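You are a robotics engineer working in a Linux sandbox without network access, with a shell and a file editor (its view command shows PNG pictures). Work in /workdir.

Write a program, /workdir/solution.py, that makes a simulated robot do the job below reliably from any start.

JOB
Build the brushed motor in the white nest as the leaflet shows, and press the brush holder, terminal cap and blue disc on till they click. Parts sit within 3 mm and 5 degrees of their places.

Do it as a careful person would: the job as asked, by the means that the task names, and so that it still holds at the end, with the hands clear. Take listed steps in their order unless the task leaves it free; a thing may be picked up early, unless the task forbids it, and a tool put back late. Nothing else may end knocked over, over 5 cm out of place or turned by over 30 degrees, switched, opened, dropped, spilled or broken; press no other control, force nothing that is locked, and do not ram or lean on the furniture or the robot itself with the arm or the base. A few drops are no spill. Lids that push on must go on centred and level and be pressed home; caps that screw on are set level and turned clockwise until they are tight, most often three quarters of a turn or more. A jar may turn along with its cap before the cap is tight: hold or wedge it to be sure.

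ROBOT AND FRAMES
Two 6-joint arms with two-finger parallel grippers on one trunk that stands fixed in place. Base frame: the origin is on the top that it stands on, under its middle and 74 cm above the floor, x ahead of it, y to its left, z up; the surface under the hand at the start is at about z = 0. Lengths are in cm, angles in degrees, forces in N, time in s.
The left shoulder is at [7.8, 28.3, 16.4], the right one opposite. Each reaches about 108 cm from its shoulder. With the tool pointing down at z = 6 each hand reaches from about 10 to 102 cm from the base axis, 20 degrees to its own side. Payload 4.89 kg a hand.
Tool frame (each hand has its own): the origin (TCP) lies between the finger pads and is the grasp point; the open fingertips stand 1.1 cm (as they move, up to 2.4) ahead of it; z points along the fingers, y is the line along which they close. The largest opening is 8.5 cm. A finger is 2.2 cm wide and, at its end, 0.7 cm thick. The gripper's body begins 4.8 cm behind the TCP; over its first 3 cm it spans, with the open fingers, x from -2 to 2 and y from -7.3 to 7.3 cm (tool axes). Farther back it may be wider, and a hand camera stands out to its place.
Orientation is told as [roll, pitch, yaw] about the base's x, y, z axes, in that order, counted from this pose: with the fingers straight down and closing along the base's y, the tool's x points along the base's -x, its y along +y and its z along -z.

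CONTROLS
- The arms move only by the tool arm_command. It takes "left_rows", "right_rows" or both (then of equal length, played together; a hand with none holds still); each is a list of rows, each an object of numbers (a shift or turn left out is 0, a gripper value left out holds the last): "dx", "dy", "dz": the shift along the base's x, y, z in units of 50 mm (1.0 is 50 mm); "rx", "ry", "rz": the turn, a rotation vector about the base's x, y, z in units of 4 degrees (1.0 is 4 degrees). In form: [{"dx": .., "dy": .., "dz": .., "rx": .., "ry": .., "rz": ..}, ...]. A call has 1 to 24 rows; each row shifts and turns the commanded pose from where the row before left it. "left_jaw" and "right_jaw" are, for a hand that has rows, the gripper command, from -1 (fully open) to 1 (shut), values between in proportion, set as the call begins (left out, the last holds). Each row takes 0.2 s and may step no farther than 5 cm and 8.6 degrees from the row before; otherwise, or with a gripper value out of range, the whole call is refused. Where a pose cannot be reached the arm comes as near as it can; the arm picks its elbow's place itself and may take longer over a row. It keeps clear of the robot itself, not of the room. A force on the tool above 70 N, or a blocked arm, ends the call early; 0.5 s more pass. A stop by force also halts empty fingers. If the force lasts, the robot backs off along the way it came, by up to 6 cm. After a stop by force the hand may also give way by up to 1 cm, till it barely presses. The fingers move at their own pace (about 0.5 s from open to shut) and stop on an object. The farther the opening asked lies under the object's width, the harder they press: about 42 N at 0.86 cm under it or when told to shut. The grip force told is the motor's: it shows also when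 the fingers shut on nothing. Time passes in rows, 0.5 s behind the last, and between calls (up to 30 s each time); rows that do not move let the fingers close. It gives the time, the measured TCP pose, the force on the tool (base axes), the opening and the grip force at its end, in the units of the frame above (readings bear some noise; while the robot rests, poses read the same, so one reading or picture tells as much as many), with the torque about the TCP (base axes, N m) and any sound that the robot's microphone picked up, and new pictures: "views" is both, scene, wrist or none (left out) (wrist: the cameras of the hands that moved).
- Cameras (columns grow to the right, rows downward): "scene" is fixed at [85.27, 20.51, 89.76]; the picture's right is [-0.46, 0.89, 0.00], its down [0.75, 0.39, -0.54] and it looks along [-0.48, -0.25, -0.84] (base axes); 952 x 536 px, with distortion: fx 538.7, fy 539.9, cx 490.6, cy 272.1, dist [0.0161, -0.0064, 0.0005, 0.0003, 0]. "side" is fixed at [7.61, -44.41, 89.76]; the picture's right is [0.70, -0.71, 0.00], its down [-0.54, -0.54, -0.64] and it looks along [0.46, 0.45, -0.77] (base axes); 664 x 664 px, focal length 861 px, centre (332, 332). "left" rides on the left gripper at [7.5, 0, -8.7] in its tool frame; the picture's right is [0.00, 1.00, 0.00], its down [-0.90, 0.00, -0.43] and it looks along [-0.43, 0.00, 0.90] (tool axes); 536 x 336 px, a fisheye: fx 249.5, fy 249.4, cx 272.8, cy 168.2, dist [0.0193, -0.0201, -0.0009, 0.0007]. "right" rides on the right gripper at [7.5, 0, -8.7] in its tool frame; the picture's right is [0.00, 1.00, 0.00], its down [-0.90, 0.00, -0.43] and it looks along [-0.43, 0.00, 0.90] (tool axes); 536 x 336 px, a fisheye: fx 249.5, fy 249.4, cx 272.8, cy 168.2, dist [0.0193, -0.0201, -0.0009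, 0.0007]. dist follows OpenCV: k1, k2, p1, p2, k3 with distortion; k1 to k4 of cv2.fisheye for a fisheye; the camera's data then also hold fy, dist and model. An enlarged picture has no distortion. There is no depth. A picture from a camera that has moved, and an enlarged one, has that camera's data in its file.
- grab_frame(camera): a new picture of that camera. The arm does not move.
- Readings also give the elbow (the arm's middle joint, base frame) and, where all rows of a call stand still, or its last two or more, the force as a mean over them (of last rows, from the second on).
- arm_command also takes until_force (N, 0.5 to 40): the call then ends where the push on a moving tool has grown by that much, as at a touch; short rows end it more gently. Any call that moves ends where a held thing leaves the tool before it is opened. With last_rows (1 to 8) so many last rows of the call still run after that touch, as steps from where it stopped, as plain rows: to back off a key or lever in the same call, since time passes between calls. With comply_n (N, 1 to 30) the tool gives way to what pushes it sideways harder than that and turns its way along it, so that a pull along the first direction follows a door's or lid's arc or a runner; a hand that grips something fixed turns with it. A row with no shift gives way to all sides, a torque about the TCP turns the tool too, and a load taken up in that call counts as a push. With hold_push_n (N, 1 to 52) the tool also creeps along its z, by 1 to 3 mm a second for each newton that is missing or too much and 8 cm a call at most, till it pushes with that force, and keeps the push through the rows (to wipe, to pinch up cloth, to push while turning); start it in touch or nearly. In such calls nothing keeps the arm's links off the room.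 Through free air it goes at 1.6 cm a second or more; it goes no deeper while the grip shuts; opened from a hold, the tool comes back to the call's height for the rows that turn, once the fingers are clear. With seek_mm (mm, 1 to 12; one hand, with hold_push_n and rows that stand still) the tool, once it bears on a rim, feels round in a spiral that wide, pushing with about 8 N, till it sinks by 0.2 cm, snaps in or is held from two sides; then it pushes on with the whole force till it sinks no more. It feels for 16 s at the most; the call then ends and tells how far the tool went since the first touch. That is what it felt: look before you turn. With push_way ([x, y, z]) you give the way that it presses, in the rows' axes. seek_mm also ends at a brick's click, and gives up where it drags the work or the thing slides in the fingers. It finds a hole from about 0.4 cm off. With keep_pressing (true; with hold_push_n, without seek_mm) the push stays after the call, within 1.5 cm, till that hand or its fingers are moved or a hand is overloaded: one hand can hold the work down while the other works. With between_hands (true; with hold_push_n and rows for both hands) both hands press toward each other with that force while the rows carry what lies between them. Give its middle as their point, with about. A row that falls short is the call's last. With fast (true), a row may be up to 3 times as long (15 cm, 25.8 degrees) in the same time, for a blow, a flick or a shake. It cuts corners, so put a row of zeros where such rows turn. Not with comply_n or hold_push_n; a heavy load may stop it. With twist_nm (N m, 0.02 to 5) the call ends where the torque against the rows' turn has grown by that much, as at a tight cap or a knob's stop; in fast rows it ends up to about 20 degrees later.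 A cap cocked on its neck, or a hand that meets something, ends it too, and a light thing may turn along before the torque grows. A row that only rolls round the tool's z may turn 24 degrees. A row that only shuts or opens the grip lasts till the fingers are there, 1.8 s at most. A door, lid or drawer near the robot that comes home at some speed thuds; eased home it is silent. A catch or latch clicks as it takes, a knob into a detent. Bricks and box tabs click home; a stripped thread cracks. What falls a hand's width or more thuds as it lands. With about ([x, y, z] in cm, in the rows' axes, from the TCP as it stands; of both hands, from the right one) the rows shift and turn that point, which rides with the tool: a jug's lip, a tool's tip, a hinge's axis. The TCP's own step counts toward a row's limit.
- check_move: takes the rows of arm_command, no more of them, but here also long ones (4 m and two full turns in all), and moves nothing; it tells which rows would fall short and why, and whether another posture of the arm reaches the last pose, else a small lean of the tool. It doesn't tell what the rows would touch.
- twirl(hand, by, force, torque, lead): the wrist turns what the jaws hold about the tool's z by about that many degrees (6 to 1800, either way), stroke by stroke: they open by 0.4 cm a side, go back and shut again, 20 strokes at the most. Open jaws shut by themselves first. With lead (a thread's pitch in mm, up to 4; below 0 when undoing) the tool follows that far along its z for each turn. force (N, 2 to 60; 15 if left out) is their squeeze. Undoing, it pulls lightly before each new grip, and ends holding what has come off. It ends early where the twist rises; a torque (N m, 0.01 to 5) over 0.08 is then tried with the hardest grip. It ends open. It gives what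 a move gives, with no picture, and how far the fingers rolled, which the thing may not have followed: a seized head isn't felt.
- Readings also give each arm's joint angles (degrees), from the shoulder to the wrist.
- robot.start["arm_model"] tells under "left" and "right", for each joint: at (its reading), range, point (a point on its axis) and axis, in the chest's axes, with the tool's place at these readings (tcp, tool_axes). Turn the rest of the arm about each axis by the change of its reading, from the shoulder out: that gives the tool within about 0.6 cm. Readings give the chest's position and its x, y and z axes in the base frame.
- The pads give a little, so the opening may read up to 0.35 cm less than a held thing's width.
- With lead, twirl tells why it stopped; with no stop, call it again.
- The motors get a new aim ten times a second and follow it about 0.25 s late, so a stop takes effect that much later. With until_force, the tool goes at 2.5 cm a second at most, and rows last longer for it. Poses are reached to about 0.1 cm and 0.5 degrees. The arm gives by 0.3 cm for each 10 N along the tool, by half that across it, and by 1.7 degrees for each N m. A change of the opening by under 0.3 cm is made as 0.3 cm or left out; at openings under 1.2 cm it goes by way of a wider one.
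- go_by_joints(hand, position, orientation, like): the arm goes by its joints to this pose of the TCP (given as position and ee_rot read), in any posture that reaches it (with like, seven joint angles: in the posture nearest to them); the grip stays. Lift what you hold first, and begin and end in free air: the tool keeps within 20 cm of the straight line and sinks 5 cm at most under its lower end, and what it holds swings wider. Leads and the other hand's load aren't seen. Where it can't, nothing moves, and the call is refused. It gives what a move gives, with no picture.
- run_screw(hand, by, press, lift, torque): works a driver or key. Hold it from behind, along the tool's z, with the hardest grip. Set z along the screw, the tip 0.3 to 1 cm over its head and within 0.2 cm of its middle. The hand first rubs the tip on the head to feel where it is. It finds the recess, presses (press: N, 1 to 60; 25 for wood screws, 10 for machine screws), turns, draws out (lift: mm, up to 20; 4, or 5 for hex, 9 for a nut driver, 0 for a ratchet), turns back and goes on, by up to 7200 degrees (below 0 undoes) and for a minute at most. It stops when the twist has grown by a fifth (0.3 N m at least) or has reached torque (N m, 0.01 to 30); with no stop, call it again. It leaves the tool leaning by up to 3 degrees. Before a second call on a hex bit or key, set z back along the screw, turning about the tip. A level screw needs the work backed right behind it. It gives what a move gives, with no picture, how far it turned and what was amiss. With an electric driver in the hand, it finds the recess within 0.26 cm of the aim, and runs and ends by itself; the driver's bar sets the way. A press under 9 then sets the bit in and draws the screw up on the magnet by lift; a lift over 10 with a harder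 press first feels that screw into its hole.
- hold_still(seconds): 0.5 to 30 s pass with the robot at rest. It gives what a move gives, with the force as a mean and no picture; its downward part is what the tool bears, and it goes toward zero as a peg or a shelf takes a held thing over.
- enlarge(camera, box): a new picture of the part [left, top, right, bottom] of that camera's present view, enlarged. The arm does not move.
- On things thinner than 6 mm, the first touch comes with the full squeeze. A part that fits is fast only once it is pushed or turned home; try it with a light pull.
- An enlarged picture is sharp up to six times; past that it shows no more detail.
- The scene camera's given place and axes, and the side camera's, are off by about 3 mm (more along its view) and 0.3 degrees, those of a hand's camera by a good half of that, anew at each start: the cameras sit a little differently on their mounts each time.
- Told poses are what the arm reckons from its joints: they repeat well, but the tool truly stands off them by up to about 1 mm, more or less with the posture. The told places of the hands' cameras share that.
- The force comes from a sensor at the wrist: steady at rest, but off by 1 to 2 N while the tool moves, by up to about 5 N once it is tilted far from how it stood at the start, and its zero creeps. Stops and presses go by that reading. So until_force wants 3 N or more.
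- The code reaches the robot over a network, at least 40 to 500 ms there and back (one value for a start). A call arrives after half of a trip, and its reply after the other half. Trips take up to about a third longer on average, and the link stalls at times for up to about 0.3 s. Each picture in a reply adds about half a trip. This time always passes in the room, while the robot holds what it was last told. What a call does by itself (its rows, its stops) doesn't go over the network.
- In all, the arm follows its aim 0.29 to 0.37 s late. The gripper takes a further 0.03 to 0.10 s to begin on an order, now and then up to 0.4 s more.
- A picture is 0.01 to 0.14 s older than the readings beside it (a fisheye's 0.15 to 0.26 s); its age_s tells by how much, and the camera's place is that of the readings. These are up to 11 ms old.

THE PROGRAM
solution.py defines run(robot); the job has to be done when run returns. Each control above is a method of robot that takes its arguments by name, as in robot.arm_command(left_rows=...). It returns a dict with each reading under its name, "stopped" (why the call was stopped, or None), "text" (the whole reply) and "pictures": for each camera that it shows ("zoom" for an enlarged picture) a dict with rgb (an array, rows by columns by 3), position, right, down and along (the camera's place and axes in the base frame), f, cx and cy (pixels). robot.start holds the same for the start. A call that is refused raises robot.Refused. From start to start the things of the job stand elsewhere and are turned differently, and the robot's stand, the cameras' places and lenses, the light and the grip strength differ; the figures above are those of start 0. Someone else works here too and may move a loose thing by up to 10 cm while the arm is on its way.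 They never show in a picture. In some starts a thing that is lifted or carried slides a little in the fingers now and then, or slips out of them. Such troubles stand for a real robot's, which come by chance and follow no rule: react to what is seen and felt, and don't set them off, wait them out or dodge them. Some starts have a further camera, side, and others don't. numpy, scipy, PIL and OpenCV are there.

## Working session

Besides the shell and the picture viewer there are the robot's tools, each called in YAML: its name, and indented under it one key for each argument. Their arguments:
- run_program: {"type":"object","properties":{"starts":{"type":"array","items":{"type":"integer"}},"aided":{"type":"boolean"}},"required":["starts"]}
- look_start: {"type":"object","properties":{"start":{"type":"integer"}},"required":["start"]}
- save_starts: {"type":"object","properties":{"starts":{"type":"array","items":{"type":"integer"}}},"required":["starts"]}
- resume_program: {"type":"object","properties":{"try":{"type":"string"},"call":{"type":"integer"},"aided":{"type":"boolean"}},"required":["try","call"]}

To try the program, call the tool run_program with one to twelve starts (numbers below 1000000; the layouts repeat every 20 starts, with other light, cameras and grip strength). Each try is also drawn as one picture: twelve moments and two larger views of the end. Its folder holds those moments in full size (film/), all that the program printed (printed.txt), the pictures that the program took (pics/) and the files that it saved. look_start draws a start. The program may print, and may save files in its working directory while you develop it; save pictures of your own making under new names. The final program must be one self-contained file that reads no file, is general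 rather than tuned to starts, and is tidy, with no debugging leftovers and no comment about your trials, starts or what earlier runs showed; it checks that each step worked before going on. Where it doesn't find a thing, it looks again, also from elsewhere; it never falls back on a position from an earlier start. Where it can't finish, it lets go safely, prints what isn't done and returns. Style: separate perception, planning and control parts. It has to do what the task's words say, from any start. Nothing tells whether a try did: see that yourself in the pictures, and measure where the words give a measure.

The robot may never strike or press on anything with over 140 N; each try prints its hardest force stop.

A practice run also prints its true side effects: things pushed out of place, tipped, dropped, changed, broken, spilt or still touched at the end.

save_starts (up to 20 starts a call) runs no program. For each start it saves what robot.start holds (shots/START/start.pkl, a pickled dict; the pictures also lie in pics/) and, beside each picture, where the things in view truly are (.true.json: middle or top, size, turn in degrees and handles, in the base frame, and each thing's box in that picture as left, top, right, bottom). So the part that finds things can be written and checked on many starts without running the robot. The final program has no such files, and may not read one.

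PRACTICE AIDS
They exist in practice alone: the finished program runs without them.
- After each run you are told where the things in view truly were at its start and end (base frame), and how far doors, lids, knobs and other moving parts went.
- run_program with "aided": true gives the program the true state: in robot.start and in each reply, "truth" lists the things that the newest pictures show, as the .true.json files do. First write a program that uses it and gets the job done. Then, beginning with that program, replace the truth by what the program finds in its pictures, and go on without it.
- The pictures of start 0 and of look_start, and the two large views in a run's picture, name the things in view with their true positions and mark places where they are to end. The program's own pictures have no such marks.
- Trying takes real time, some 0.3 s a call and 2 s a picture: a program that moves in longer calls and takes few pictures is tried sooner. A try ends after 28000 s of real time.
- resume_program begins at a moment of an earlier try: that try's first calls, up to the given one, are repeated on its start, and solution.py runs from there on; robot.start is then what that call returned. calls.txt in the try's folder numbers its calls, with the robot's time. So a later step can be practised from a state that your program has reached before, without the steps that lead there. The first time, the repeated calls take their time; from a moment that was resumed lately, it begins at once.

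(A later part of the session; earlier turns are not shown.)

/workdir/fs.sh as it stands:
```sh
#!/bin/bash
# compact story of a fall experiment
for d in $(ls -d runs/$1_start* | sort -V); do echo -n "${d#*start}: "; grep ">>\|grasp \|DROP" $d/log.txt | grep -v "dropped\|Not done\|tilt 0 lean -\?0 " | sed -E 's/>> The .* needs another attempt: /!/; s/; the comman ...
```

```bash
cd /workdir; cat src/p3_planning.py src/p4_control.py
```

```text
# ======================================================================================
# Planning: how to hold the hand and which way to go, clear of everything on the bench
# ======================================================================================

HOVER = 18.0  # a height of the TCP at which the fingertips clear the whole motor
HIGH = 38.0  # a height of the TCP at which the hand clears the leaflet
WRIST_RANGE = 165.0
LEANING_WRIST_RANGE = 80.0  # within this, the wrist of a leaning hand stays clear of the bench
MOST_LEAN = 75.0
LEAST_STRETCH = 28.0  # nearer to its base, an arm gets in its own way
ALL_ROUND = range(0, 360, 30)
SPARE_OPENING = 1.5  # how much wider than a part the fingers open


def hand_points(opening):
    """Points spread through the gripper and its camera, in the tool's frame."""
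    points = []
    for low, high in [*finger_boxes(opening), *HAND_BOXES]:
        pitch = 0.8 if low[2] > -7 else 1.6
        lines = [np.linspace(a, b, math.ceil((b - a) / pitch) + 1) for a, b in zip(low, high)]
        points.append(np.stack(np.meshgrid(*lines), -1).reshape(-1, 3))
    return np.concatenate(points)


def straightened(tool):
    return Pose(tool.p, tool_axes(tool.yaw))


def lowest(pose, points):
    return pose.to_outer(points)[:, 2].min()


class Obstacles:
    """The known things as solids, and whatever else covers the bench as hills like the leaflet."""
    SLOPE, TOP = 1.4, 28.0
    AHEAD = 25.0  # what covers the bench beyond this x is taken to rise away from the robot

    def __init__(self, scene, leave_out=()):
        self.scene, depth = scene, scene.clutter()
        self.bodies = [body for body in scene.places(least_score=0.02).items()
                       if body[0] not in leave_out]
        self.hills = np.minimum(1 + depth * np.where(depth > 0, self.SLOPE, 3), self.TOP)
        ahead = (depth > 0) & (scene.cells[..., 0] > self.AHEAD)
        ramps = np.minimum(self.SLOPE * np.cumsum(ahead, axis=0) * ahead, self.TOP)
        self.ramps = ndimage.maximum_filter(ramps, 2 * LINK_RADIUS + 1)

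    def gap(self, points):
        """About how near the points come to any obstacle other than the bench."""
        hills = self.scene.read(self.hills, points)
        low = points[points[:, 2] < points[:, 2].min() + 18]
        return min([(points[:, 2] - hills).min() / 2]
                   + [part.distance(pose.to_inner(low)).min() for part, pose in self.bodies])

    def room(self, arm, tool, points):
        """The same for points that ride with the tool, and for the wrist and forearm behind it."""
        links = arm_links(arm, tool)
        gaps = [(links[:, 2] - self.scene.read(self.ramps, links)).min()]
        gaps += [part.distance(pose.to_inner(links)).min() for part, pose in self.bodies
                 if part is not MAST]  # the robot keeps its links off that by itself
        return min(min(gaps) - LINK_RADIUS, self.gap(tool.to_outer(points)))


def arm_polar(arm, point):
    """The arm's swing about its base, and its stretch, with the wrist over the point."""
    offset = (np.asarray(point) - arm.base)[:2]
    distance = max(np.linalg.norm(offset), WRIST_OFFSET)
    swing = bearing(offset) + SIDES[arm.side] * math.degrees(math.asin(WRIST_OFFSET / distance))
    return swing, math.sqrt(distance ** 2 - WRIST_OFFSET ** 2)


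def arm_swing(arm, pose):
    return arm_polar(arm, pose.to_outer([0, 0, -WRIST_BACK]))[0]


def wrist_turn(arm, pose):
    return wrap(pose.yaw - arm_swing(arm, pose))


def arm_links(arm, tool):
    """Points along the middle of the wrist's links and of the forearm."""
    across = heading(arm_swing(arm, tool) + 90)
    wrist = tool.to_outer([0, 0, -WRIST_BACK])
    bend = wrist + WRIST_LINK * unit(np.cross(across, tool.R[:, 2]))
    end = bend + SIDES[arm.side] * WRIST_OFFSET * across
    back = arm.base + SHOULDER_HEIGHT * UP - end
    cosine = (back @ back + FOREARM ** 2 - UPPER_ARM ** 2) / (2 * FOREARM * np.linalg.norm(back))
    rise = math.degrees(math.acos(np.clip(cosine, -1, 1)))
    elbow = end + FOREARM * turn(rise * across) @ unit(back)
    return np.vstack([np.linspace(wrist, bend, 3), np.linspace(bend, end, 4),
                      np.linspace(end, elbow, 9)])


def pulled_in(arm, pose):
    """The upright pose, drawn toward the arm's base if it is too far out for its height."""
    excess = arm_polar(arm, pose.p)[1] - 10 - math.sqrt(79 ** 2 - (pose.p[2] + 8) ** 2)
    return pose.shifted(max(excess, 0) * unit(arm.base - pose.at_height(0).p))


def arc_path(arm, swing, stretch):
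    """Poses that take the hand up, then round the arm's base."""
    path = [pulled_in(arm, arm.aim.at_height(HIGH))]
    swing0, stretch0 = arm_polar(arm, path[0].p)
    twist0 = wrist_turn(arm, path[0])
    count = math.ceil(max(abs(swing - swing0) / 4, abs(stretch - stretch0) / 2.5,
                          abs(swing - swing0 - twist0) / 7.5, 1))
    for share in np.linspace(0, 1, count + 1)[1:]:
        angle = swing0 + share * (swing - swing0)
        place = (arm.base + (stretch0 + share * (stretch - stretch0)) * heading(angle)
                 + WRIST_OFFSET * heading(angle - 90 * SIDES[arm.side]) + HIGH * UP)
        path.append(Pose(place, tool_axes(angle + (1 - share) * twist0)))
    return path


def glide(arm, start, goal):
    """Poses on the line to the goal, turning the way that keeps the wrist within its range."""
    first, last = (arm_swing(arm, pose) + wrist_turn(arm, pose) for pose in (start, goal))
    unturned = start.turned(-first * UP), goal.turned(-last * UP)
    shares = np.linspace(0, 1, int(abs(last - first) / 100) + 2)[1:]
    return [unturned[0].toward(unturned[1], s).turned((first + s * (last - first)) * UP)
            for s in shares]


def routes(arm, obstacles, start, goal, points):
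    """Ways up, across and down to the goal that keep the points clear; the lowest come first."""
    middle = start.toward(goal, 0.5)
    detour = Pose([max(middle.p[0] + 8, 24), 0.5 * middle.p[1], 0], middle.R)
    least = max(start.p[2], goal.p[2])
    for stops in ([goal], [detour, goal]):
        for height in [*np.arange(least, HIGH, 3.0), max(HIGH, least)]:
            path = [start.at_height(height)]
            for stop in stops:
                path += glide(arm, path[-1], stop.at_height(height))
            if all(obstacles.room(arm, a.toward(b, share), points) > 0.6
                   for a, b in zip(path, path[1:]) for share in np.linspace(0, 1, 13)):
                yield path + [goal]
                break


def best_first(arm, obstacles, choices, points):
    """Of (tool pose, cost) choices, the poses with room round them: roomy and cheap first."""
    ranked = []
    for pose, cost in choices:
        gap, wrist = obstacles.room(arm, pose, points), wrist_turn(arm, pose)
        if gap > 0.1 and abs(wrist) < (WRIST_RANGE if pose.tilt > 140 else LEANING_WRIST_RANGE):
            effort = abs(wrist - wrist_turn(arm, arm.aim)) / 400 + abs(wrist) / 400
            ranked.append((cost + effort - 2 * min(gap, 1.5), pose))
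    return [pose for _, pose in sorted(ranked, key=lambda entry: entry[0])]


def standing_grasps(part, pose, turn_known):
    """Grasps from straight above, each with its cost."""
    width, height = part.grip
    place = pose.p + (height + tip_reach(width)) * UP
    # With two marks lined up toward the camera, their turn is read best.
    lined_up = turn_known and part.marks and part.marks[-1] == 2
    first = pose.yaw if lined_up else 0
    return [(Pose(place, tool_axes(first + yaw)), abs(wrap(yaw, 180)) / 60 if lined_up else 0)
            for yaw in range(0, 360, 15)]


def leaning_grasps(part, pose, yaws, leans, grip_number=0):
    """Grasps turned by the yaws from the part and leaning toward the camera, with their costs."""
    if pose.upright:
        spot, floor = pose.p + (part.grip[1] + 0.8) * UP, pose.p[2] + 0.3
    else:
        spot, floor = pose.to_outer(part.fallen_grips[grip_number][1] * UP), 0.15
    choices = []
    for yaw, lean in product(yaws, leans):
        tool = Pose(spot, tool_axes(pose.yaw + yaw, -lean))
        width = part.width(pose, tool)
        tool = tool @ Pose([0, 0, 0.8 - tip_reach(width)])
        tool = tool.shifted(max(floor - lowest(tool, hand_points(width)), 0) * UP)
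        cost = leans.index(lean)
        # A shallower grasp is worse, but it clears a plate beside the part.
        choices += [(tool, cost), (tool.shifted(0.6 * UP), cost + 6)]
    return choices


def good_grasps(part, pose, turn_known):
    """Groups of grasps in which the part can be fitted, or stood up if it has fallen."""
    if pose.upright:
        return [standing_grasps(part, pose, turn_known)]
    yaws = ALL_ROUND if pose.tilt > 172 else [180]
    return [leaning_grasps(part, pose, yaws, [min(lean, pose.tilt) for lean in (30, 15, 0)])]


def awkward_grasps(part, pose):
    """Groups of grasps that serve to get the part out of a tight place."""
    leans = [0, 15, -15, 30, -30]
    if not 30 < pose.tilt < 160:
        return [leaning_grasps(part, pose, ALL_ROUND, leans)]
    across, by_its_ends = [0, 180], [90, 270]
    groups = [leaning_grasps(part, pose, across, leans, number)
              for number in range(len(part.fallen_grips))]
    if part not in (ROTOR, DISC):
        groups.append(leaning_grasps(part, pose, by_its_ends, leans))
    return groups


def grasps(arm, scene, part, pose, groups, failed):
    """The grasps that have room round them, the best first, each with the opening it needs.

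    Grasps like one that has failed count as worse.
    """
    def failures(tool):
        return sum(apart(tool, old) < 2 and np.linalg.norm(turn_between(tool.R, old.R)) < 12
                   for old in failed)

    leave_out = (part, STAND) if part is ROTOR and pose.upright else (part,)
    obstacles, found = Obstacles(scene, leave_out), []
    for choices in groups:
        opening = part.width(pose, choices[0][0]) + SPARE_OPENING
        choices = [(tool, cost + 2 * failures(tool)) for tool, cost in choices]
        tools = best_first(arm, obstacles, choices, hand_points(opening))
        found += [(tool, opening) for tool in tools]
    return found


def can_right(held):
    """Whether a lean of the hand brings the part in it near enough to upright."""
    return abs(held.R[1, 2]) < 0.5 and -35 < pitch_for(held.R[:, 2]) < 155


def can_fit(part, pose, held, width):
    """Whether a part that was taken from that pose can be fitted as it is held."""
    if part is ROTOR:  # it cannot stand on the bench, so it goes in with a leaning hand if need be
        return can_right(held) and width < ROTOR.grip[0] + 0.5
    return pose.upright and held.tilt > 175


def put_downs(arm, scene, part, held):
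    """Tool poses for setting the part down in the open, if possible on its foot; best first."""
    if can_right(held) and part is not ROTOR:
        lean, yaws = min(pitch_for(held.R[:, 2]), MOST_LEAN), (-60, -30, 0, 30, 60)
    else:
        lean, yaws = pitch_for(arm.aim.R[2]), (-50, 50)
    obstacles = Obstacles(scene, leave_out=(part,))
    hand, load = hand_points(arm.opening + SPARE_OPENING), held.to_outer(part.hull)
    choices = []
    for place in arm.nest.at_height(0).p + grid(28, 4, heading(0), heading(90)):
        swing, stretch = arm_polar(arm, place)
        room = obstacles.gap(place[None])
        if stretch < LEAST_STRETCH or room < part.radius:
            continue
        for yaw in yaws:
            tool = Pose(place, tool_axes(swing + yaw, lean))
            height = max(0.2 - lowest(tool, hand), -lowest(tool, load))
            cost = (apart(tool, arm.nest) + apart(tool, arm.aim) / 2) / 30 - min(room, 12) / 4
            choices.append((tool.shifted(height * UP), cost))
    # The part gets room to drop flat and to be taken again.
    room = held.to_outer(np.vstack([part.hull * [k, k, 1] for k in (0.3, 1, 1.7, 2.4)]))
    return best_first(arm, obstacles, choices, np.vstack([hand, room]))


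def seats(arm, scene, part, held):
    """The part's poses in the finished motor that suit the hand, the best first."""
    number = part.marks[-1] if part.marks else 24
    poses = [arm.nest @ Pose(part.seat * UP, turn(360 / number * i * UP)) for i in range(number)]
    obstacles = Obstacles(scene, leave_out=(part, NEST, *scene.built))
    tools = best_first(arm, obstacles, [(pose @ held.inverse(), 0) for pose in poses],
                       hand_points(arm.opening + SPARE_OPENING))
    return [tool @ held for tool in tools]


def deepest(part, seat, held):
    """Where letting down ends: a little past the seat, but with the fingers out of the can."""
    tool, height = seat @ held.inverse(), -0.5
    if part in (MAGNET, ROTOR):
        fingers = tool.to_outer(hand_points(part.grip[0]))
        over_can = fingers[np.linalg.norm((fingers - seat.p)[:, :2], axis=1) < CAN.radius + 0.15]
        height = max(height, part.entry + 0.1 - over_can[:, 2].min())
    return tool.shifted(height * UP)


def over_motor(arm, scene, part, contact, yaws):
    """Tool poses for the fingertips' contact (opening, height) with a seated part, best first."""
    opening, height = contact
    place = arm.nest.to_outer((part.seat + height + tip_reach(opening)) * UP)
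    choices = [(Pose(place, tool_axes(arm.nest.yaw + yaw)), 0) for yaw in yaws]
    obstacles = Obstacles(scene, leave_out=(part, NEST, *scene.built))
    return best_first(arm, obstacles, choices, hand_points(opening + SPARE_OPENING))


def press_poses(arm, scene, part):
    """Tool poses with the fingertips on the part's top; on the cap they stand beside its tabs."""
    return over_motor(arm, scene, part, part.press, range(0, 360, 180 if part is CAP else 30))


def cap_grasps(arm, scene):
    """Grasps of the seated cap from which the camera sees both its tabs beside the disc."""
    return over_motor(arm, scene, CAP, CAP.grip, (90, 270))


def inspection_poses(arm):
    """Tool poses from which the camera sees the motor's top; the first is the nearest."""
    place, swing = arm.nest.at_height(HOVER).p, arm_polar(arm, arm.nest.p)[0]
    wrist = wrist_turn(arm, arm.aim)
    return [Pose(place, tool_axes(arm.aim.yaw)),
            Pose(place, tool_axes(swing + wrist - math.copysign(90, wrist)))]


def lookouts(arm):
    """Tool poses from which the camera overlooks the bench; the first four cover its middle."""
    places = ((42, 18, 0), (42, -18, 0), (22, -20, 0), (24, 14, 0), (32, 0, 90), (40, 36, 0),
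              (36, -36, 0), (58, 20, 0), (58, -20, 0))
    return [pulled_in(arm, Pose([x, SIDES[arm.side] * y, 34], tool_axes(yaw)))
            for x, y, yaw in places]


def calibration_poses(arm, scene, nest):
    """Tool poses from which the camera sees the nest from different sides and heights."""
    obstacles, points = Obstacles(scene), hand_points(arm.opening)
    swing, poses = arm_polar(arm, nest.p)[0], []
    for yaw, offset in ((-150, (7, 0, 16)), (-90, (0, 0, 8)), (-45, (0, 6, 24)), (0, (0, 0, 8)),
                        (90, (0, 0, 8)), (135, (0, 6, 24))):
        pose = Pose(nest.p + turn((swing + yaw) * UP) @ offset, tool_axes(swing + yaw))
        while obstacles.room(arm, pose, points) < 1.5 and pose.p[2] < HIGH:
            pose = pose.shifted(UP)
        poses.append(pose)
    return poses
# ======================================================================================
# Control: moving, gripping and taking pictures
# ======================================================================================

ROW_SHIFT, ROW_TURN, MOST_ROWS = 5.0, 4.0, 24  # the rows' units, and rows in a call
GIVE = np.array([0.012, 0.012, 0.033])  # how far the upright tool yields to each newton


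class Trouble(Exception):
    """A step did not work."""


def row(shift=(0, 0, 0), rotation=(0, 0, 0)):
    values = [*np.divide(shift, ROW_SHIFT), *np.divide(rotation, ROW_TURN)]
    return dict(zip(("dx", "dy", "dz", "rx", "ry", "rz"), map(float, values)))


def rows_between(start, end, step, turn_step):
    shift, rotation = end.p - start.p, turn_between(start.R, end.R)
    count = math.ceil(max(np.linalg.norm(shift) / step, np.linalg.norm(rotation) / turn_step, 1))
    return [row(shift / count, rotation / count)] * count


class Arm:
    """One arm with its gripper and its camera."""

    def __init__(self, robot, side):
        self.robot, self.side = robot, side
        self.base = np.array([*robot.start["arm_model"][side]["point"][0][:2], 0.0])
        self.reading = robot.start
        self.aim = self.pose
        self.lens = robot.start["pictures"][side]
        self.mounts = [self.pose.inverse() @ camera_pose(self.lens)]  # as told with each picture
        self.mount_error = Pose([0, 0, 0])
        self.nest = None  # where this arm's own readings put the nest
        self.force_in_air = np.zeros(3)
        self.clicks = 0

    @property
    def pose(self):
        angles = self.reading[f"{self.side}_ee_rot"]
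        axes = Rotation.from_euler("xyz", angles, degrees=True).as_matrix() @ FINGERS_DOWN
        return Pose(self.reading[f"{self.side}_position"], axes)

    @property
    def opening(self):
        return self.reading[f"{self.side}_opening"]

    @property
    def force(self):
        return np.array(self.reading[f"{self.side}_contact_force"]) - self.force_in_air

    @property
    def camera_on_tool(self):
        return Pose(np.median([mount.p for mount in self.mounts], axis=0),
                    Rotation.from_matrix([mount.R for mount in self.mounts]).mean().as_matrix())

    def seat(self, part):
        return self.nest @ Pose(part.seat * UP)

    def call(self, control, **arguments):
        try:
            return getattr(self.robot, control)(**arguments)
        except self.robot.Refused as refusal:
            raise Trouble(f"{control} was refused: {refusal}") from refusal

    def command(self, rows, opening=None, **options):
        """Sends one call and keeps track of the commanded pose; returns why it stopped."""
        if opening is not None:
            options[f"{self.side}_jaw"] = float(np.clip(1 - 2 * opening / FULL_OPENING, -1, 1))
        self.reading = self.call("arm_command", **{f"{self.side}_rows": rows}, **options)
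        self.clicks += any("heard" in line and ("snap" in line or "click" in line)
                           for line in self.reading["text"].splitlines())
        for r in rows:
            self.aim = Pose(self.aim.p + ROW_SHIFT * np.array([r["dx"], r["dy"], r["dz"]]),
                            turn(ROW_TURN * np.array([r["rx"], r["ry"], r["rz"]])) @ self.aim.R)
        # The joints land a little beside their aim, so small differences are averaged.
        measured = self.pose
        gap = measured.p - self.aim.p
        twist = np.linalg.norm(turn_between(self.aim.R, measured.R))
        self.aim = Pose(self.aim.p + gap * np.where(abs(gap) < 0.15, 0.3, 1.0),
                        self.aim.toward(measured, 0.3 if twist < 1 else 1.0).R)
        return self.reading["stopped"]

    def follow(self, path, step=4.0, opening=None, rest_between=True):
        """Goes through the poses in free air and comes to rest."""
        rows, here = [], self.aim
        for pose in path:
            if np.linalg.norm([pose.p - here.p, turn_between(here.R, pose.R)]) > 0.01:
                rows += rows_between(here, pose, step, 8.0) + [row()] * rest_between
                here = pose
        rows.append(row())
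        for first in range(0, len(rows), MOST_ROWS):
            if self.command(rows[first:first + MOST_ROWS], opening):
                raise Trouble(self.reading["stopped"])
        if 0.3 < np.linalg.norm(self.pose.p - here.p) < 3:
            self.command(rows_between(self.aim, here, step, 8.0) + [row()])
        if np.linalg.norm(self.pose.p - here.p) > 0.5:
            raise Trouble(f"the {self.side} arm did not get where it was sent")

    def tare(self):
        """Takes the present force reading, in free air, as zero."""
        self.force_in_air = self.force_in_air + self.force

    def can_follow(self, path):
        """Whether the arm reaches all of the path without meeting the robot itself."""
        rows = []
        for start, end in zip([self.aim, *path], path):
            rows += rows_between(start, end, 200.0, 180.0)
        try:
            reply = self.call("check_move", **{f"{self.side}_rows": rows})
        except Trouble:
            return False
        return "fall short" not in reply["text"]

    def feel_to(self, pose, force):
        """Goes straight to the pose until something pushes back; returns whether it did."""
        length = np.linalg.norm(pose.p - self.aim.p)
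        rows = rows_between(self.aim, pose, max(0.25, length / (MOST_ROWS - 1)), 2.0)
        return bool(self.command(rows, until_force=force))

    def push(self, force):
        """Presses straight down with a steady force, giving way to what pushes sideways."""
        aside = np.clip(GIVE * self.force * [1, 1, 0], -0.1, 0.1) * (self.force[2] > 10)
        self.command([row(aside)] + [row()] * 5, hold_push_n=force, push_way=[0, 0, -1])

    def seek(self, width):
        """Presses down lightly and feels round in a spiral that wide until the tool sinks."""
        self.command([row()] * 2, hold_push_n=8, seek_mm=10 * width, push_way=[0, 0, -1])

    def ease_off(self):
        """Takes back a push, which outlasts the call that made it."""
        for _ in range(5):
            if max(self.force[2], *abs(self.force[:2])) < 3.5:
                break
            self.command([row(GIVE * np.maximum(self.force, [-20, -20, 0])), row()])

    def set_opening(self, opening):
        self.command([row()], opening)

    def release(self):
        """Opens a little if the fingers are squeezing."""
        if self.reading[f"{self.side}_grip_force"] > 5:
            self.set_opening(self.opening + SPARE_OPENING)

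    def picture(self, u, v, half):
        """An enlarged view; u, v and half are tangents of angles from the camera's axis."""
        height, width = self.lens["rgb"].shape[:2]
        ends = lens_pixels(self.lens, np.array([[u - half, v], [u + half, v]]))
        left = float(np.clip(ends[0, 0], 0, width - 20))
        right = float(np.clip(ends[1, 0], left + 16, width))
        middle = float(np.clip(ends[:, 1].mean(), 6, height - 6))
        reply = self.call("enlarge", camera=self.side, box=[left, middle - 6, right, middle + 6])
        shot = reply["pictures"]["zoom"]
        self.mounts.append(self.pose.inverse() @ camera_pose(shot))
        hand = camera_pose(shot) @ self.camera_on_tool.inverse()
        return View(shot, self.mount_error, hand, self.opening)

    def look_at(self, point, radius):
        """An enlarged view of a ball around the point."""
        x, y, z = (self.pose @ self.camera_on_tool).to_inner(point)
        return self.picture(x / z, y / z, radius * math.hypot(x, y, z) / z ** 2)

    def look_at_part(self, part, pose, margin):
        spread = part.height * (0.22 if pose.upright else 0.55)
        return self.look_at(pose.to_outer(0.65 * part.height * UP), part.radius + spread + margin)

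    def look_around(self):
        """A wide view of the bench under and around the hand."""
        return self.picture(0.0, -0.55, 0.72)
```

```bash
cd /workdir; chmod +x fs.sh; ./fs.sh 031 | grep -E "^(5|10|11):"; echo; tail -40 runs/031_start10/log.txt | cut -c1-170
```

```text
5: |can 3.5 t90L0 t90L-30 |sleeve 8.2 |magnet  3.3 !NF !NF !NF !NF !NF !NF !NF !NF !NF >> Stopped: the magnet  could not be fitted. 
10: |can 10.3 |sleeve 4.1 |magnet  5.4 t90L-30 !the right arm did not get where it was sent. >> Stopped: the right arm did not get where it was sent. >> The hand could not be taken clear: the right arm did not  
11: !SLIP t90L-15 |sleeve 20.5 |magnet  2.8 |rotor 7.8 t89L-0 |holder 9.9 |cap 5.7 !NF !NF !NF !NF !NF !NF !NF !NF !NF >> Stopped: the cap could not be fitted. 

    self.rise()
    ~~~~~~~~~^^
  File "solution.py", line 1419, in rise
    self.arm.follow([above], step=3.0)
    ~~~~~~~~~~~~~~~^^^^^^^^^^^^^^^^^^^
  File "solution.py", line 1292, in follow
    raise Trouble(f"the {self.side} arm did not get where it was sent")
<run_path>.Trouble: the right arm did not get where it was sent

During handling of the above exception, another exception occurred:

Traceback (most recent call last):
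  File "solution.py", line 1764, in run
    assembly.build()
    ~~~~~~~~~~~~~~^^
  File "solution.py", line 1746, in build
    self.fit(part)
    ~~~~~~~~^^^^^^
  File "solution.py", line 1715, in fit
    self.free_hand()
    ~~~~~~~~~~~~~~^^
  File "solution.py", line 1675, in free_hand
    self.let_go()
    ~~~~~~~~~~~^^
  File "solution.py", line 1647, in let_go
    self.rise()
    ~~~~~~~~~^^
  File "solution.py", line 1419, in rise
    self.arm.follow([above], step=3.0)
    ~~~~~~~~~~~~~~~^^^^^^^^^^^^^^^^^^^
  File "solution.py", line 1292, in follow
    raise Trouble(f"the {self.side} arm did not get where it was sent")
<run_path>.Trouble: the right arm did not get where it was sent

>> The hand could not be taken clear: the right arm did not get where it was sent.
>> Not done: the magnet ring is not fitted.
>> Not done: the rotor is not fitted.
>> Not done: the brush holder is not fitted.
>> Not done: the terminal cap is not fitted.
>> Not done: the blue disc is not fitted.
```

```bash
cd /workdir; grep -n "DROP magnet" runs/031_start10/log.txt; grep -v "^ \|^$\|Traceback" runs/031_start10/log.txt | grep -n "" | tail -5 | cut -c1-100; awk '/DROP magnet/{f=1} f' runs/031_start10/log.txt | grep -v "on_motor.*sup 0\.[0-3]\| wide \|File \|~~\|^    " | head -50 | cut -c1-200; tail -12 runs/031_start10/calls.txt | cut -c1-200
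```

```text
60:DROP magnet ring 5.4 from nest, z 16
65:>> Not done: the magnet ring is not fitted.
66:>> Not done: the rotor is not fitted.
67:>> Not done: the brush holder is not fitted.
68:>> Not done: the terminal cap is not fitted.
69:>> Not done: the blue disc is not fitted.
DROP magnet ring 5.4 from nest, z 16
>> The magnet ring needs another attempt: dropped.
#39 standing magnet ring [12.90 23.67 0.00] d [0.46 0.76 0.00] rot [0.0 0.0 -0.0] sup 0.06 like 0.00
  found 0.66@[6 27]t89 0.29@[6 26]t0 0.28@[6 27]t0 0.27@[6 27]t0 0.20@[2 38]t0 0.19@[7 -34]t0 0.18@[12 38]t0 0.18@[10 36]t0
#50 fallen magnet ring [6.2 26.9 1.9] t89 y-76 -> [6.1 26.9 1.9] t90 y-76 sup 0.79
#51 fallen magnet ring [6.1 26.9 1.9] t90 y-76 -> [6.1 26.9 1.9] t90 y-76 sup 0.73
   t282 r [6.38 26.18 3.17] yaw -256 o 5.28 F [0.0 0.3 0.2] {'until_force': 5} 
   t284 r [6.38 26.18 3.18] yaw -256 o 3.78 F [0.7 0.1 0.2]  
  grasp magnet ring tilt 90 lean -30 need 60
   t300 r [14.00 30.02 2.54] yaw 13 o 3.78 F [0.4 -0.1 1.5] {'until_force': 4} 
>> The magnet ring needs another attempt: the right arm did not get where it was sent.
>> Stopped: the right arm did not get where it was sent.
Traceback (most recent call last):
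<run_path>.Trouble: the right arm did not get where it was sent

During handling of the above exception, another exception occurred:

Traceback (most recent call last):
<run_path>.Trouble: the right arm did not get where it was sent

>> The hand could not be taken clear: the right arm did not get where it was sent.
>> Not done: the magnet ring is not fitted.
>> Not done: the rotor is not fitted.
>> Not done: the brush holder is not fitted.
>> Not done: the terminal cap is not fitted.
>> Not done: the blue disc is not fitted.
234 289.8 s check_move
235 289.9 s check_move
236 290.0 s check_move
237 290.2 s check_move
238 290.3 s check_move
239 295.9 s arm_command
240 298.4 s arm_command
241 300.4 s arm_command
242 301.6 s arm_command
243 302.6 s arm_command
244 303.5 s arm_command
245 304.5 s arm_command
```

```bash
cd /workdir; awk '/DROP.*cap/{f=1} f' runs/031_start11/log.txt | grep -v "on_motor.*sup 0\.[0-3]\|File \|~~\|^    " | head -40 | cut -c1-200; ls runs/031_start11
```

```text
DROP terminal cap 5.7 from nest, z 17
>> The terminal cap needs another attempt: dropped.
#85 wide [17 -3 18]
#90 standing terminal cap [-0.72 -12.93 0.00] d [-0.02 -0.37 0.00] rot [0.0 0.0 -0.0] sup 0.04 like 0.00
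#91 wide [-1 -13 18]
#92 wide [42 -18 34]
#93 wide [42 18 34]
#94 wide [22 20 34]
#95 wide [24 -14 34]
#96 wide [32 -0 34]
#97 wide [40 -36 34]
#98 wide [34 31 34]
#99 wide [58 -20 34]
#100 wide [56 18 34]
  found 0.81@[7 -0]t180 0.78@[7 -1]t180 0.73@[7 -0]t180 0.56@[2 36]t92 0.55@[11 47]t91 0.53@[5 6]t92 0.32@[61 -12]t89 0.27@[10 -36]t90
>> The terminal cap needs another attempt: it was not found where a hand can get at it.
#101 wide [32 0 38]
#102 wide [42 18 34]
#103 wide [42 -18 34]
#104 wide [22 -20 34]
#105 wide [24 14 34]
#106 wide [32 -0 34]
#107 wide [40 36 34]
#108 wide [34 -31 34]
#109 wide [58 20 34]
#110 wide [56 -18 34]
  found 0.50@[5 -6]t90 0.32@[12 -38]t90 0.30@[1 -5]t93 0.24@[7 -1]t180 0.24@[41 -12]t89 0.24@[7 -1]t180 0.24@[62 -12]t90 0.23@[7 -1]t163
>> The terminal cap needs another attempt: it was not found where a hand can get at it.
#111 wide [56 -18 34]
#112 wide [42 18 34]
#113 wide [42 -18 34]
#114 wide [22 -20 34]
#115 wide [24 14 34]
#116 wide [32 -0 34]
#117 wide [40 36 34]
#118 wide [34 -31 34]
#119 wide [58 20 34]
#120 wide [56 -18 34]
  found 0.35@[0 -5]t95 0.30@[1 -5]t93 0.25@[41 -12]t89 0.21@[64 -27]t89 0.18@[63 -36]t94 0.17@[64 -27]t164 0.17@[44 24]t164 0.15@[64 -20]t163
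>> The terminal cap needs another attempt: it was not found where a hand can get at it.
calls.txt
film
film.png
log.pkl
log.txt
pics
printed.txt
solution.py
```

```bash
cd /workdir; cat dev_log.py | head -80; cat dev_fall.py
```

```text
import pickle as _pk, time as _tm
_LOG=[]; _OUT=[]
def _say(*a): _OUT.append(' '.join(str(x) for x in a))
def _f(v,n=2): return '['+' '.join(f'{x:.{n}f}' for x in v)+']'
def _vd(v): return dict(rgb=cv2.imencode('.png',v.rgb)[1],f=v.focus,c=v.centre,told=(v.told_camera.p,v.told_camera.R),cam=(v.camera.p,v.camera.R),hand=(v.hand.p,v.hand.R),opening=v.opening)
def _wrapm(name):
    fn=globals()[name]
    def w(view,part,guess,*a):
        r=fn(view,part,guess,*a)
        if view.focus>420 and part is not NEST:
            p,s=r; d=p.p-guess.p
            _say(f'#{len(_LOG)}',name[8:],part.name,_f(p.p),'d',_f(d),'rot',_f(turn_between(guess.R,p.R),1),f'sup {s:.2f}',f'like {likeness(view,part.colours,p.p,CELL)[1].max():.2f}' if name=='measure_standing' else '')
            _LOG.append(dict(kind=name,part=part.name,view=_vd(view),guess=(guess.p,guess.R),pose=(p.p,p.R),support=s))
        return r
    globals()[name]=w
for _n in ('measure_standing','measure_held','measure_on_motor'): _wrapm(_n)
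_mt=measure_turn
def measure_turn(view,part,pose):
    r=_mt(view,part,pose)
    if part.marks: _OUT[-1]+=' turn '+str(r and round(wrap(r.yaw,360/part.marks[-1]),1))
    return r
_cal=calibrate
def calibrate(views,nest,built):
    r=_cal(views,nest,built)
    _LOG.append(dict(kind='cal',views=[_vd(v) for v in views],nest=(nest.p,nest.R),built=[p.name for p in built]))
    _say(f'#{len(_LOG)-1} cal',len(views),r and (_f(r[0].p),_f(turn_between(np.eye(3),r[0].R)),_f(r[1].p),round(r[1].yaw,2),round(r[1].tilt,2))); return r
_ti=Scene.take_in
def _take(self,view):
    _ti(self,view); _LOG.append(dict(kind='wide',view=_vd(view))); _say(f'#{len(_LOG)-1} wide',_f(view.hand.p,0))
Scene.take_in=_take
_cmd=Arm.command
def _command(self,rows,opening=None,**o):
    r=_cmd(self,rows,opening,**o); t=self.reading['text']; h=[l for l in t.splitlines() if 'heard' in l]
    if r or o or h or opening==0: _say(f"   t{self.reading['time']:.0f}",self.side[0],_f(self.pose.p),f'yaw {self.pose.yaw:.0f} o {self.opening}','F',_f(self.force,1),{k:v for k,v in o.items() if k!='push_way'} or '',(r or '')[:90],*h)
    return r
Arm.command=_command
_print=print
def print(*a): _say('>>',*a)
_run=run
def run(robot):
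    t0=_tm.time()
    try: _run(robot)
    finally:
        _print(' | '.join(l[3:] for l in _OUT if l.startswith('>>') and ':' in l)[:400]); _say('real',round(_tm.time()-t0)); open('log.txt','w').write('\n'.join(_OUT)+'\n'); _pk.dump(_LOG,open('log.pkl','wb'))
_rec=recognise
def recognise(view,part,guess,reach):
    r=_rec(view,part,guess,reach)
    if not guess.upright:
        _LOG.append(dict(kind='fallen',part=part.name,view=_vd(view),guess=(guess.p,guess.R),pose=((r or guess).p,(r or guess).R),support=_LAST[0]))
        _say(f'#{len(_LOG)-1} fallen',part.name,_f(part.middle(guess),1),f't{guess.tilt:.0f} y{wrap(guess.yaw):.0f} ->',r and f'{_f(part.middle(r),1)} t{r.tilt:.0f} y{wrap(r.yaw):.0f}',f'sup {_LAST[0]:.2f}')
    return r
_LAST=[0]; _mf=measure_fallen
def measure_fallen(*a):
    r=_mf(*a); _LAST[0]=r[1]; return r
_sf=Assembly.search_for
def _search_for(self,part):
    _sf(self,part); _say('  found',*[f'{s.score:.2f}@{_f(s.pose.p[:2] if s.pose.upright else part.middle(s.pose)[:2],0)}t{s.pose.tilt:.0f}' for s in sorted((s for s in self.scene.sightings if s.part is part),key=lambda s:-s.score)[:8]])
Assembly.search_for=_search_for
_gu=Assembly.give_up
def _give_up(self):
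    import traceback; _say(traceback.format_exc()); _gu(self)
Assembly.give_up=_give_up
# experiment: each part is let fall once at a random point of its way to the nest
_carry=Assembly.carry; _DONE=set(); _RNG=[]
def _fall(self):
    part,held=self.load; arm=self.arm
    if not _RNG: _RNG.append(np.random.default_rng(int(abs(arm.robot.start['right_position'][0]*100))+SEED))
    rng=_RNG[0]
    if part in _DONE or held.tilt<170: return _carry(self)
    _DONE.add(part)
    seat=seats(arm,self.scene,part,held)[0]; goal=seat@Pose((part.entry+1-part.seat)*UP)@held.inverse()
    u=rng.uniform()
    if u<.15: t=arm.aim.shifted(rng.uniform(1,6)*UP); arm.follow([t])
    else:
        t=arm.aim.at_height(goal.p[2]).toward(goal,rng.uniform(0,.85)).shifted(UP)
        if not self.travel(t,step=3.0): return _carry(self)
        arm.follow([t.turned(rng.uniform(-14,14)*t.R[:,1])])
    arm.release(); arm.command([row()]*6); arm.set_opening(0); self.load=None
    _say('DROP',part.name,f'{apart(t,arm.nest):.1f} from nest, z {t.p[2]:.0f}'); raise Trouble('dropped')
Assembly.carry=_fall
_gr=Assembly.grip
def _grip(self,part,pose):
    _gr(self,part,pose); _say('  grasp',part.name,f'tilt {pose.tilt:.0f} lean {pitch_for(self.arm.aim.R[2]):.0f} need {pitch_for(self.load[1].R[:,2]):.0f}')
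Assembly.grip=_grip
def print(*a):
    _say('>>',*a)
    if 'Stopped' in a[0] or 'built' in a[0]: _print(*a)
def run(robot):
    try: _run(robot)
    finally: open('log.txt','w').write('\n'.join(_OUT)+'\n'); _pk.dump(_LOG,open('log.pkl','wb'))
SEED=1
```

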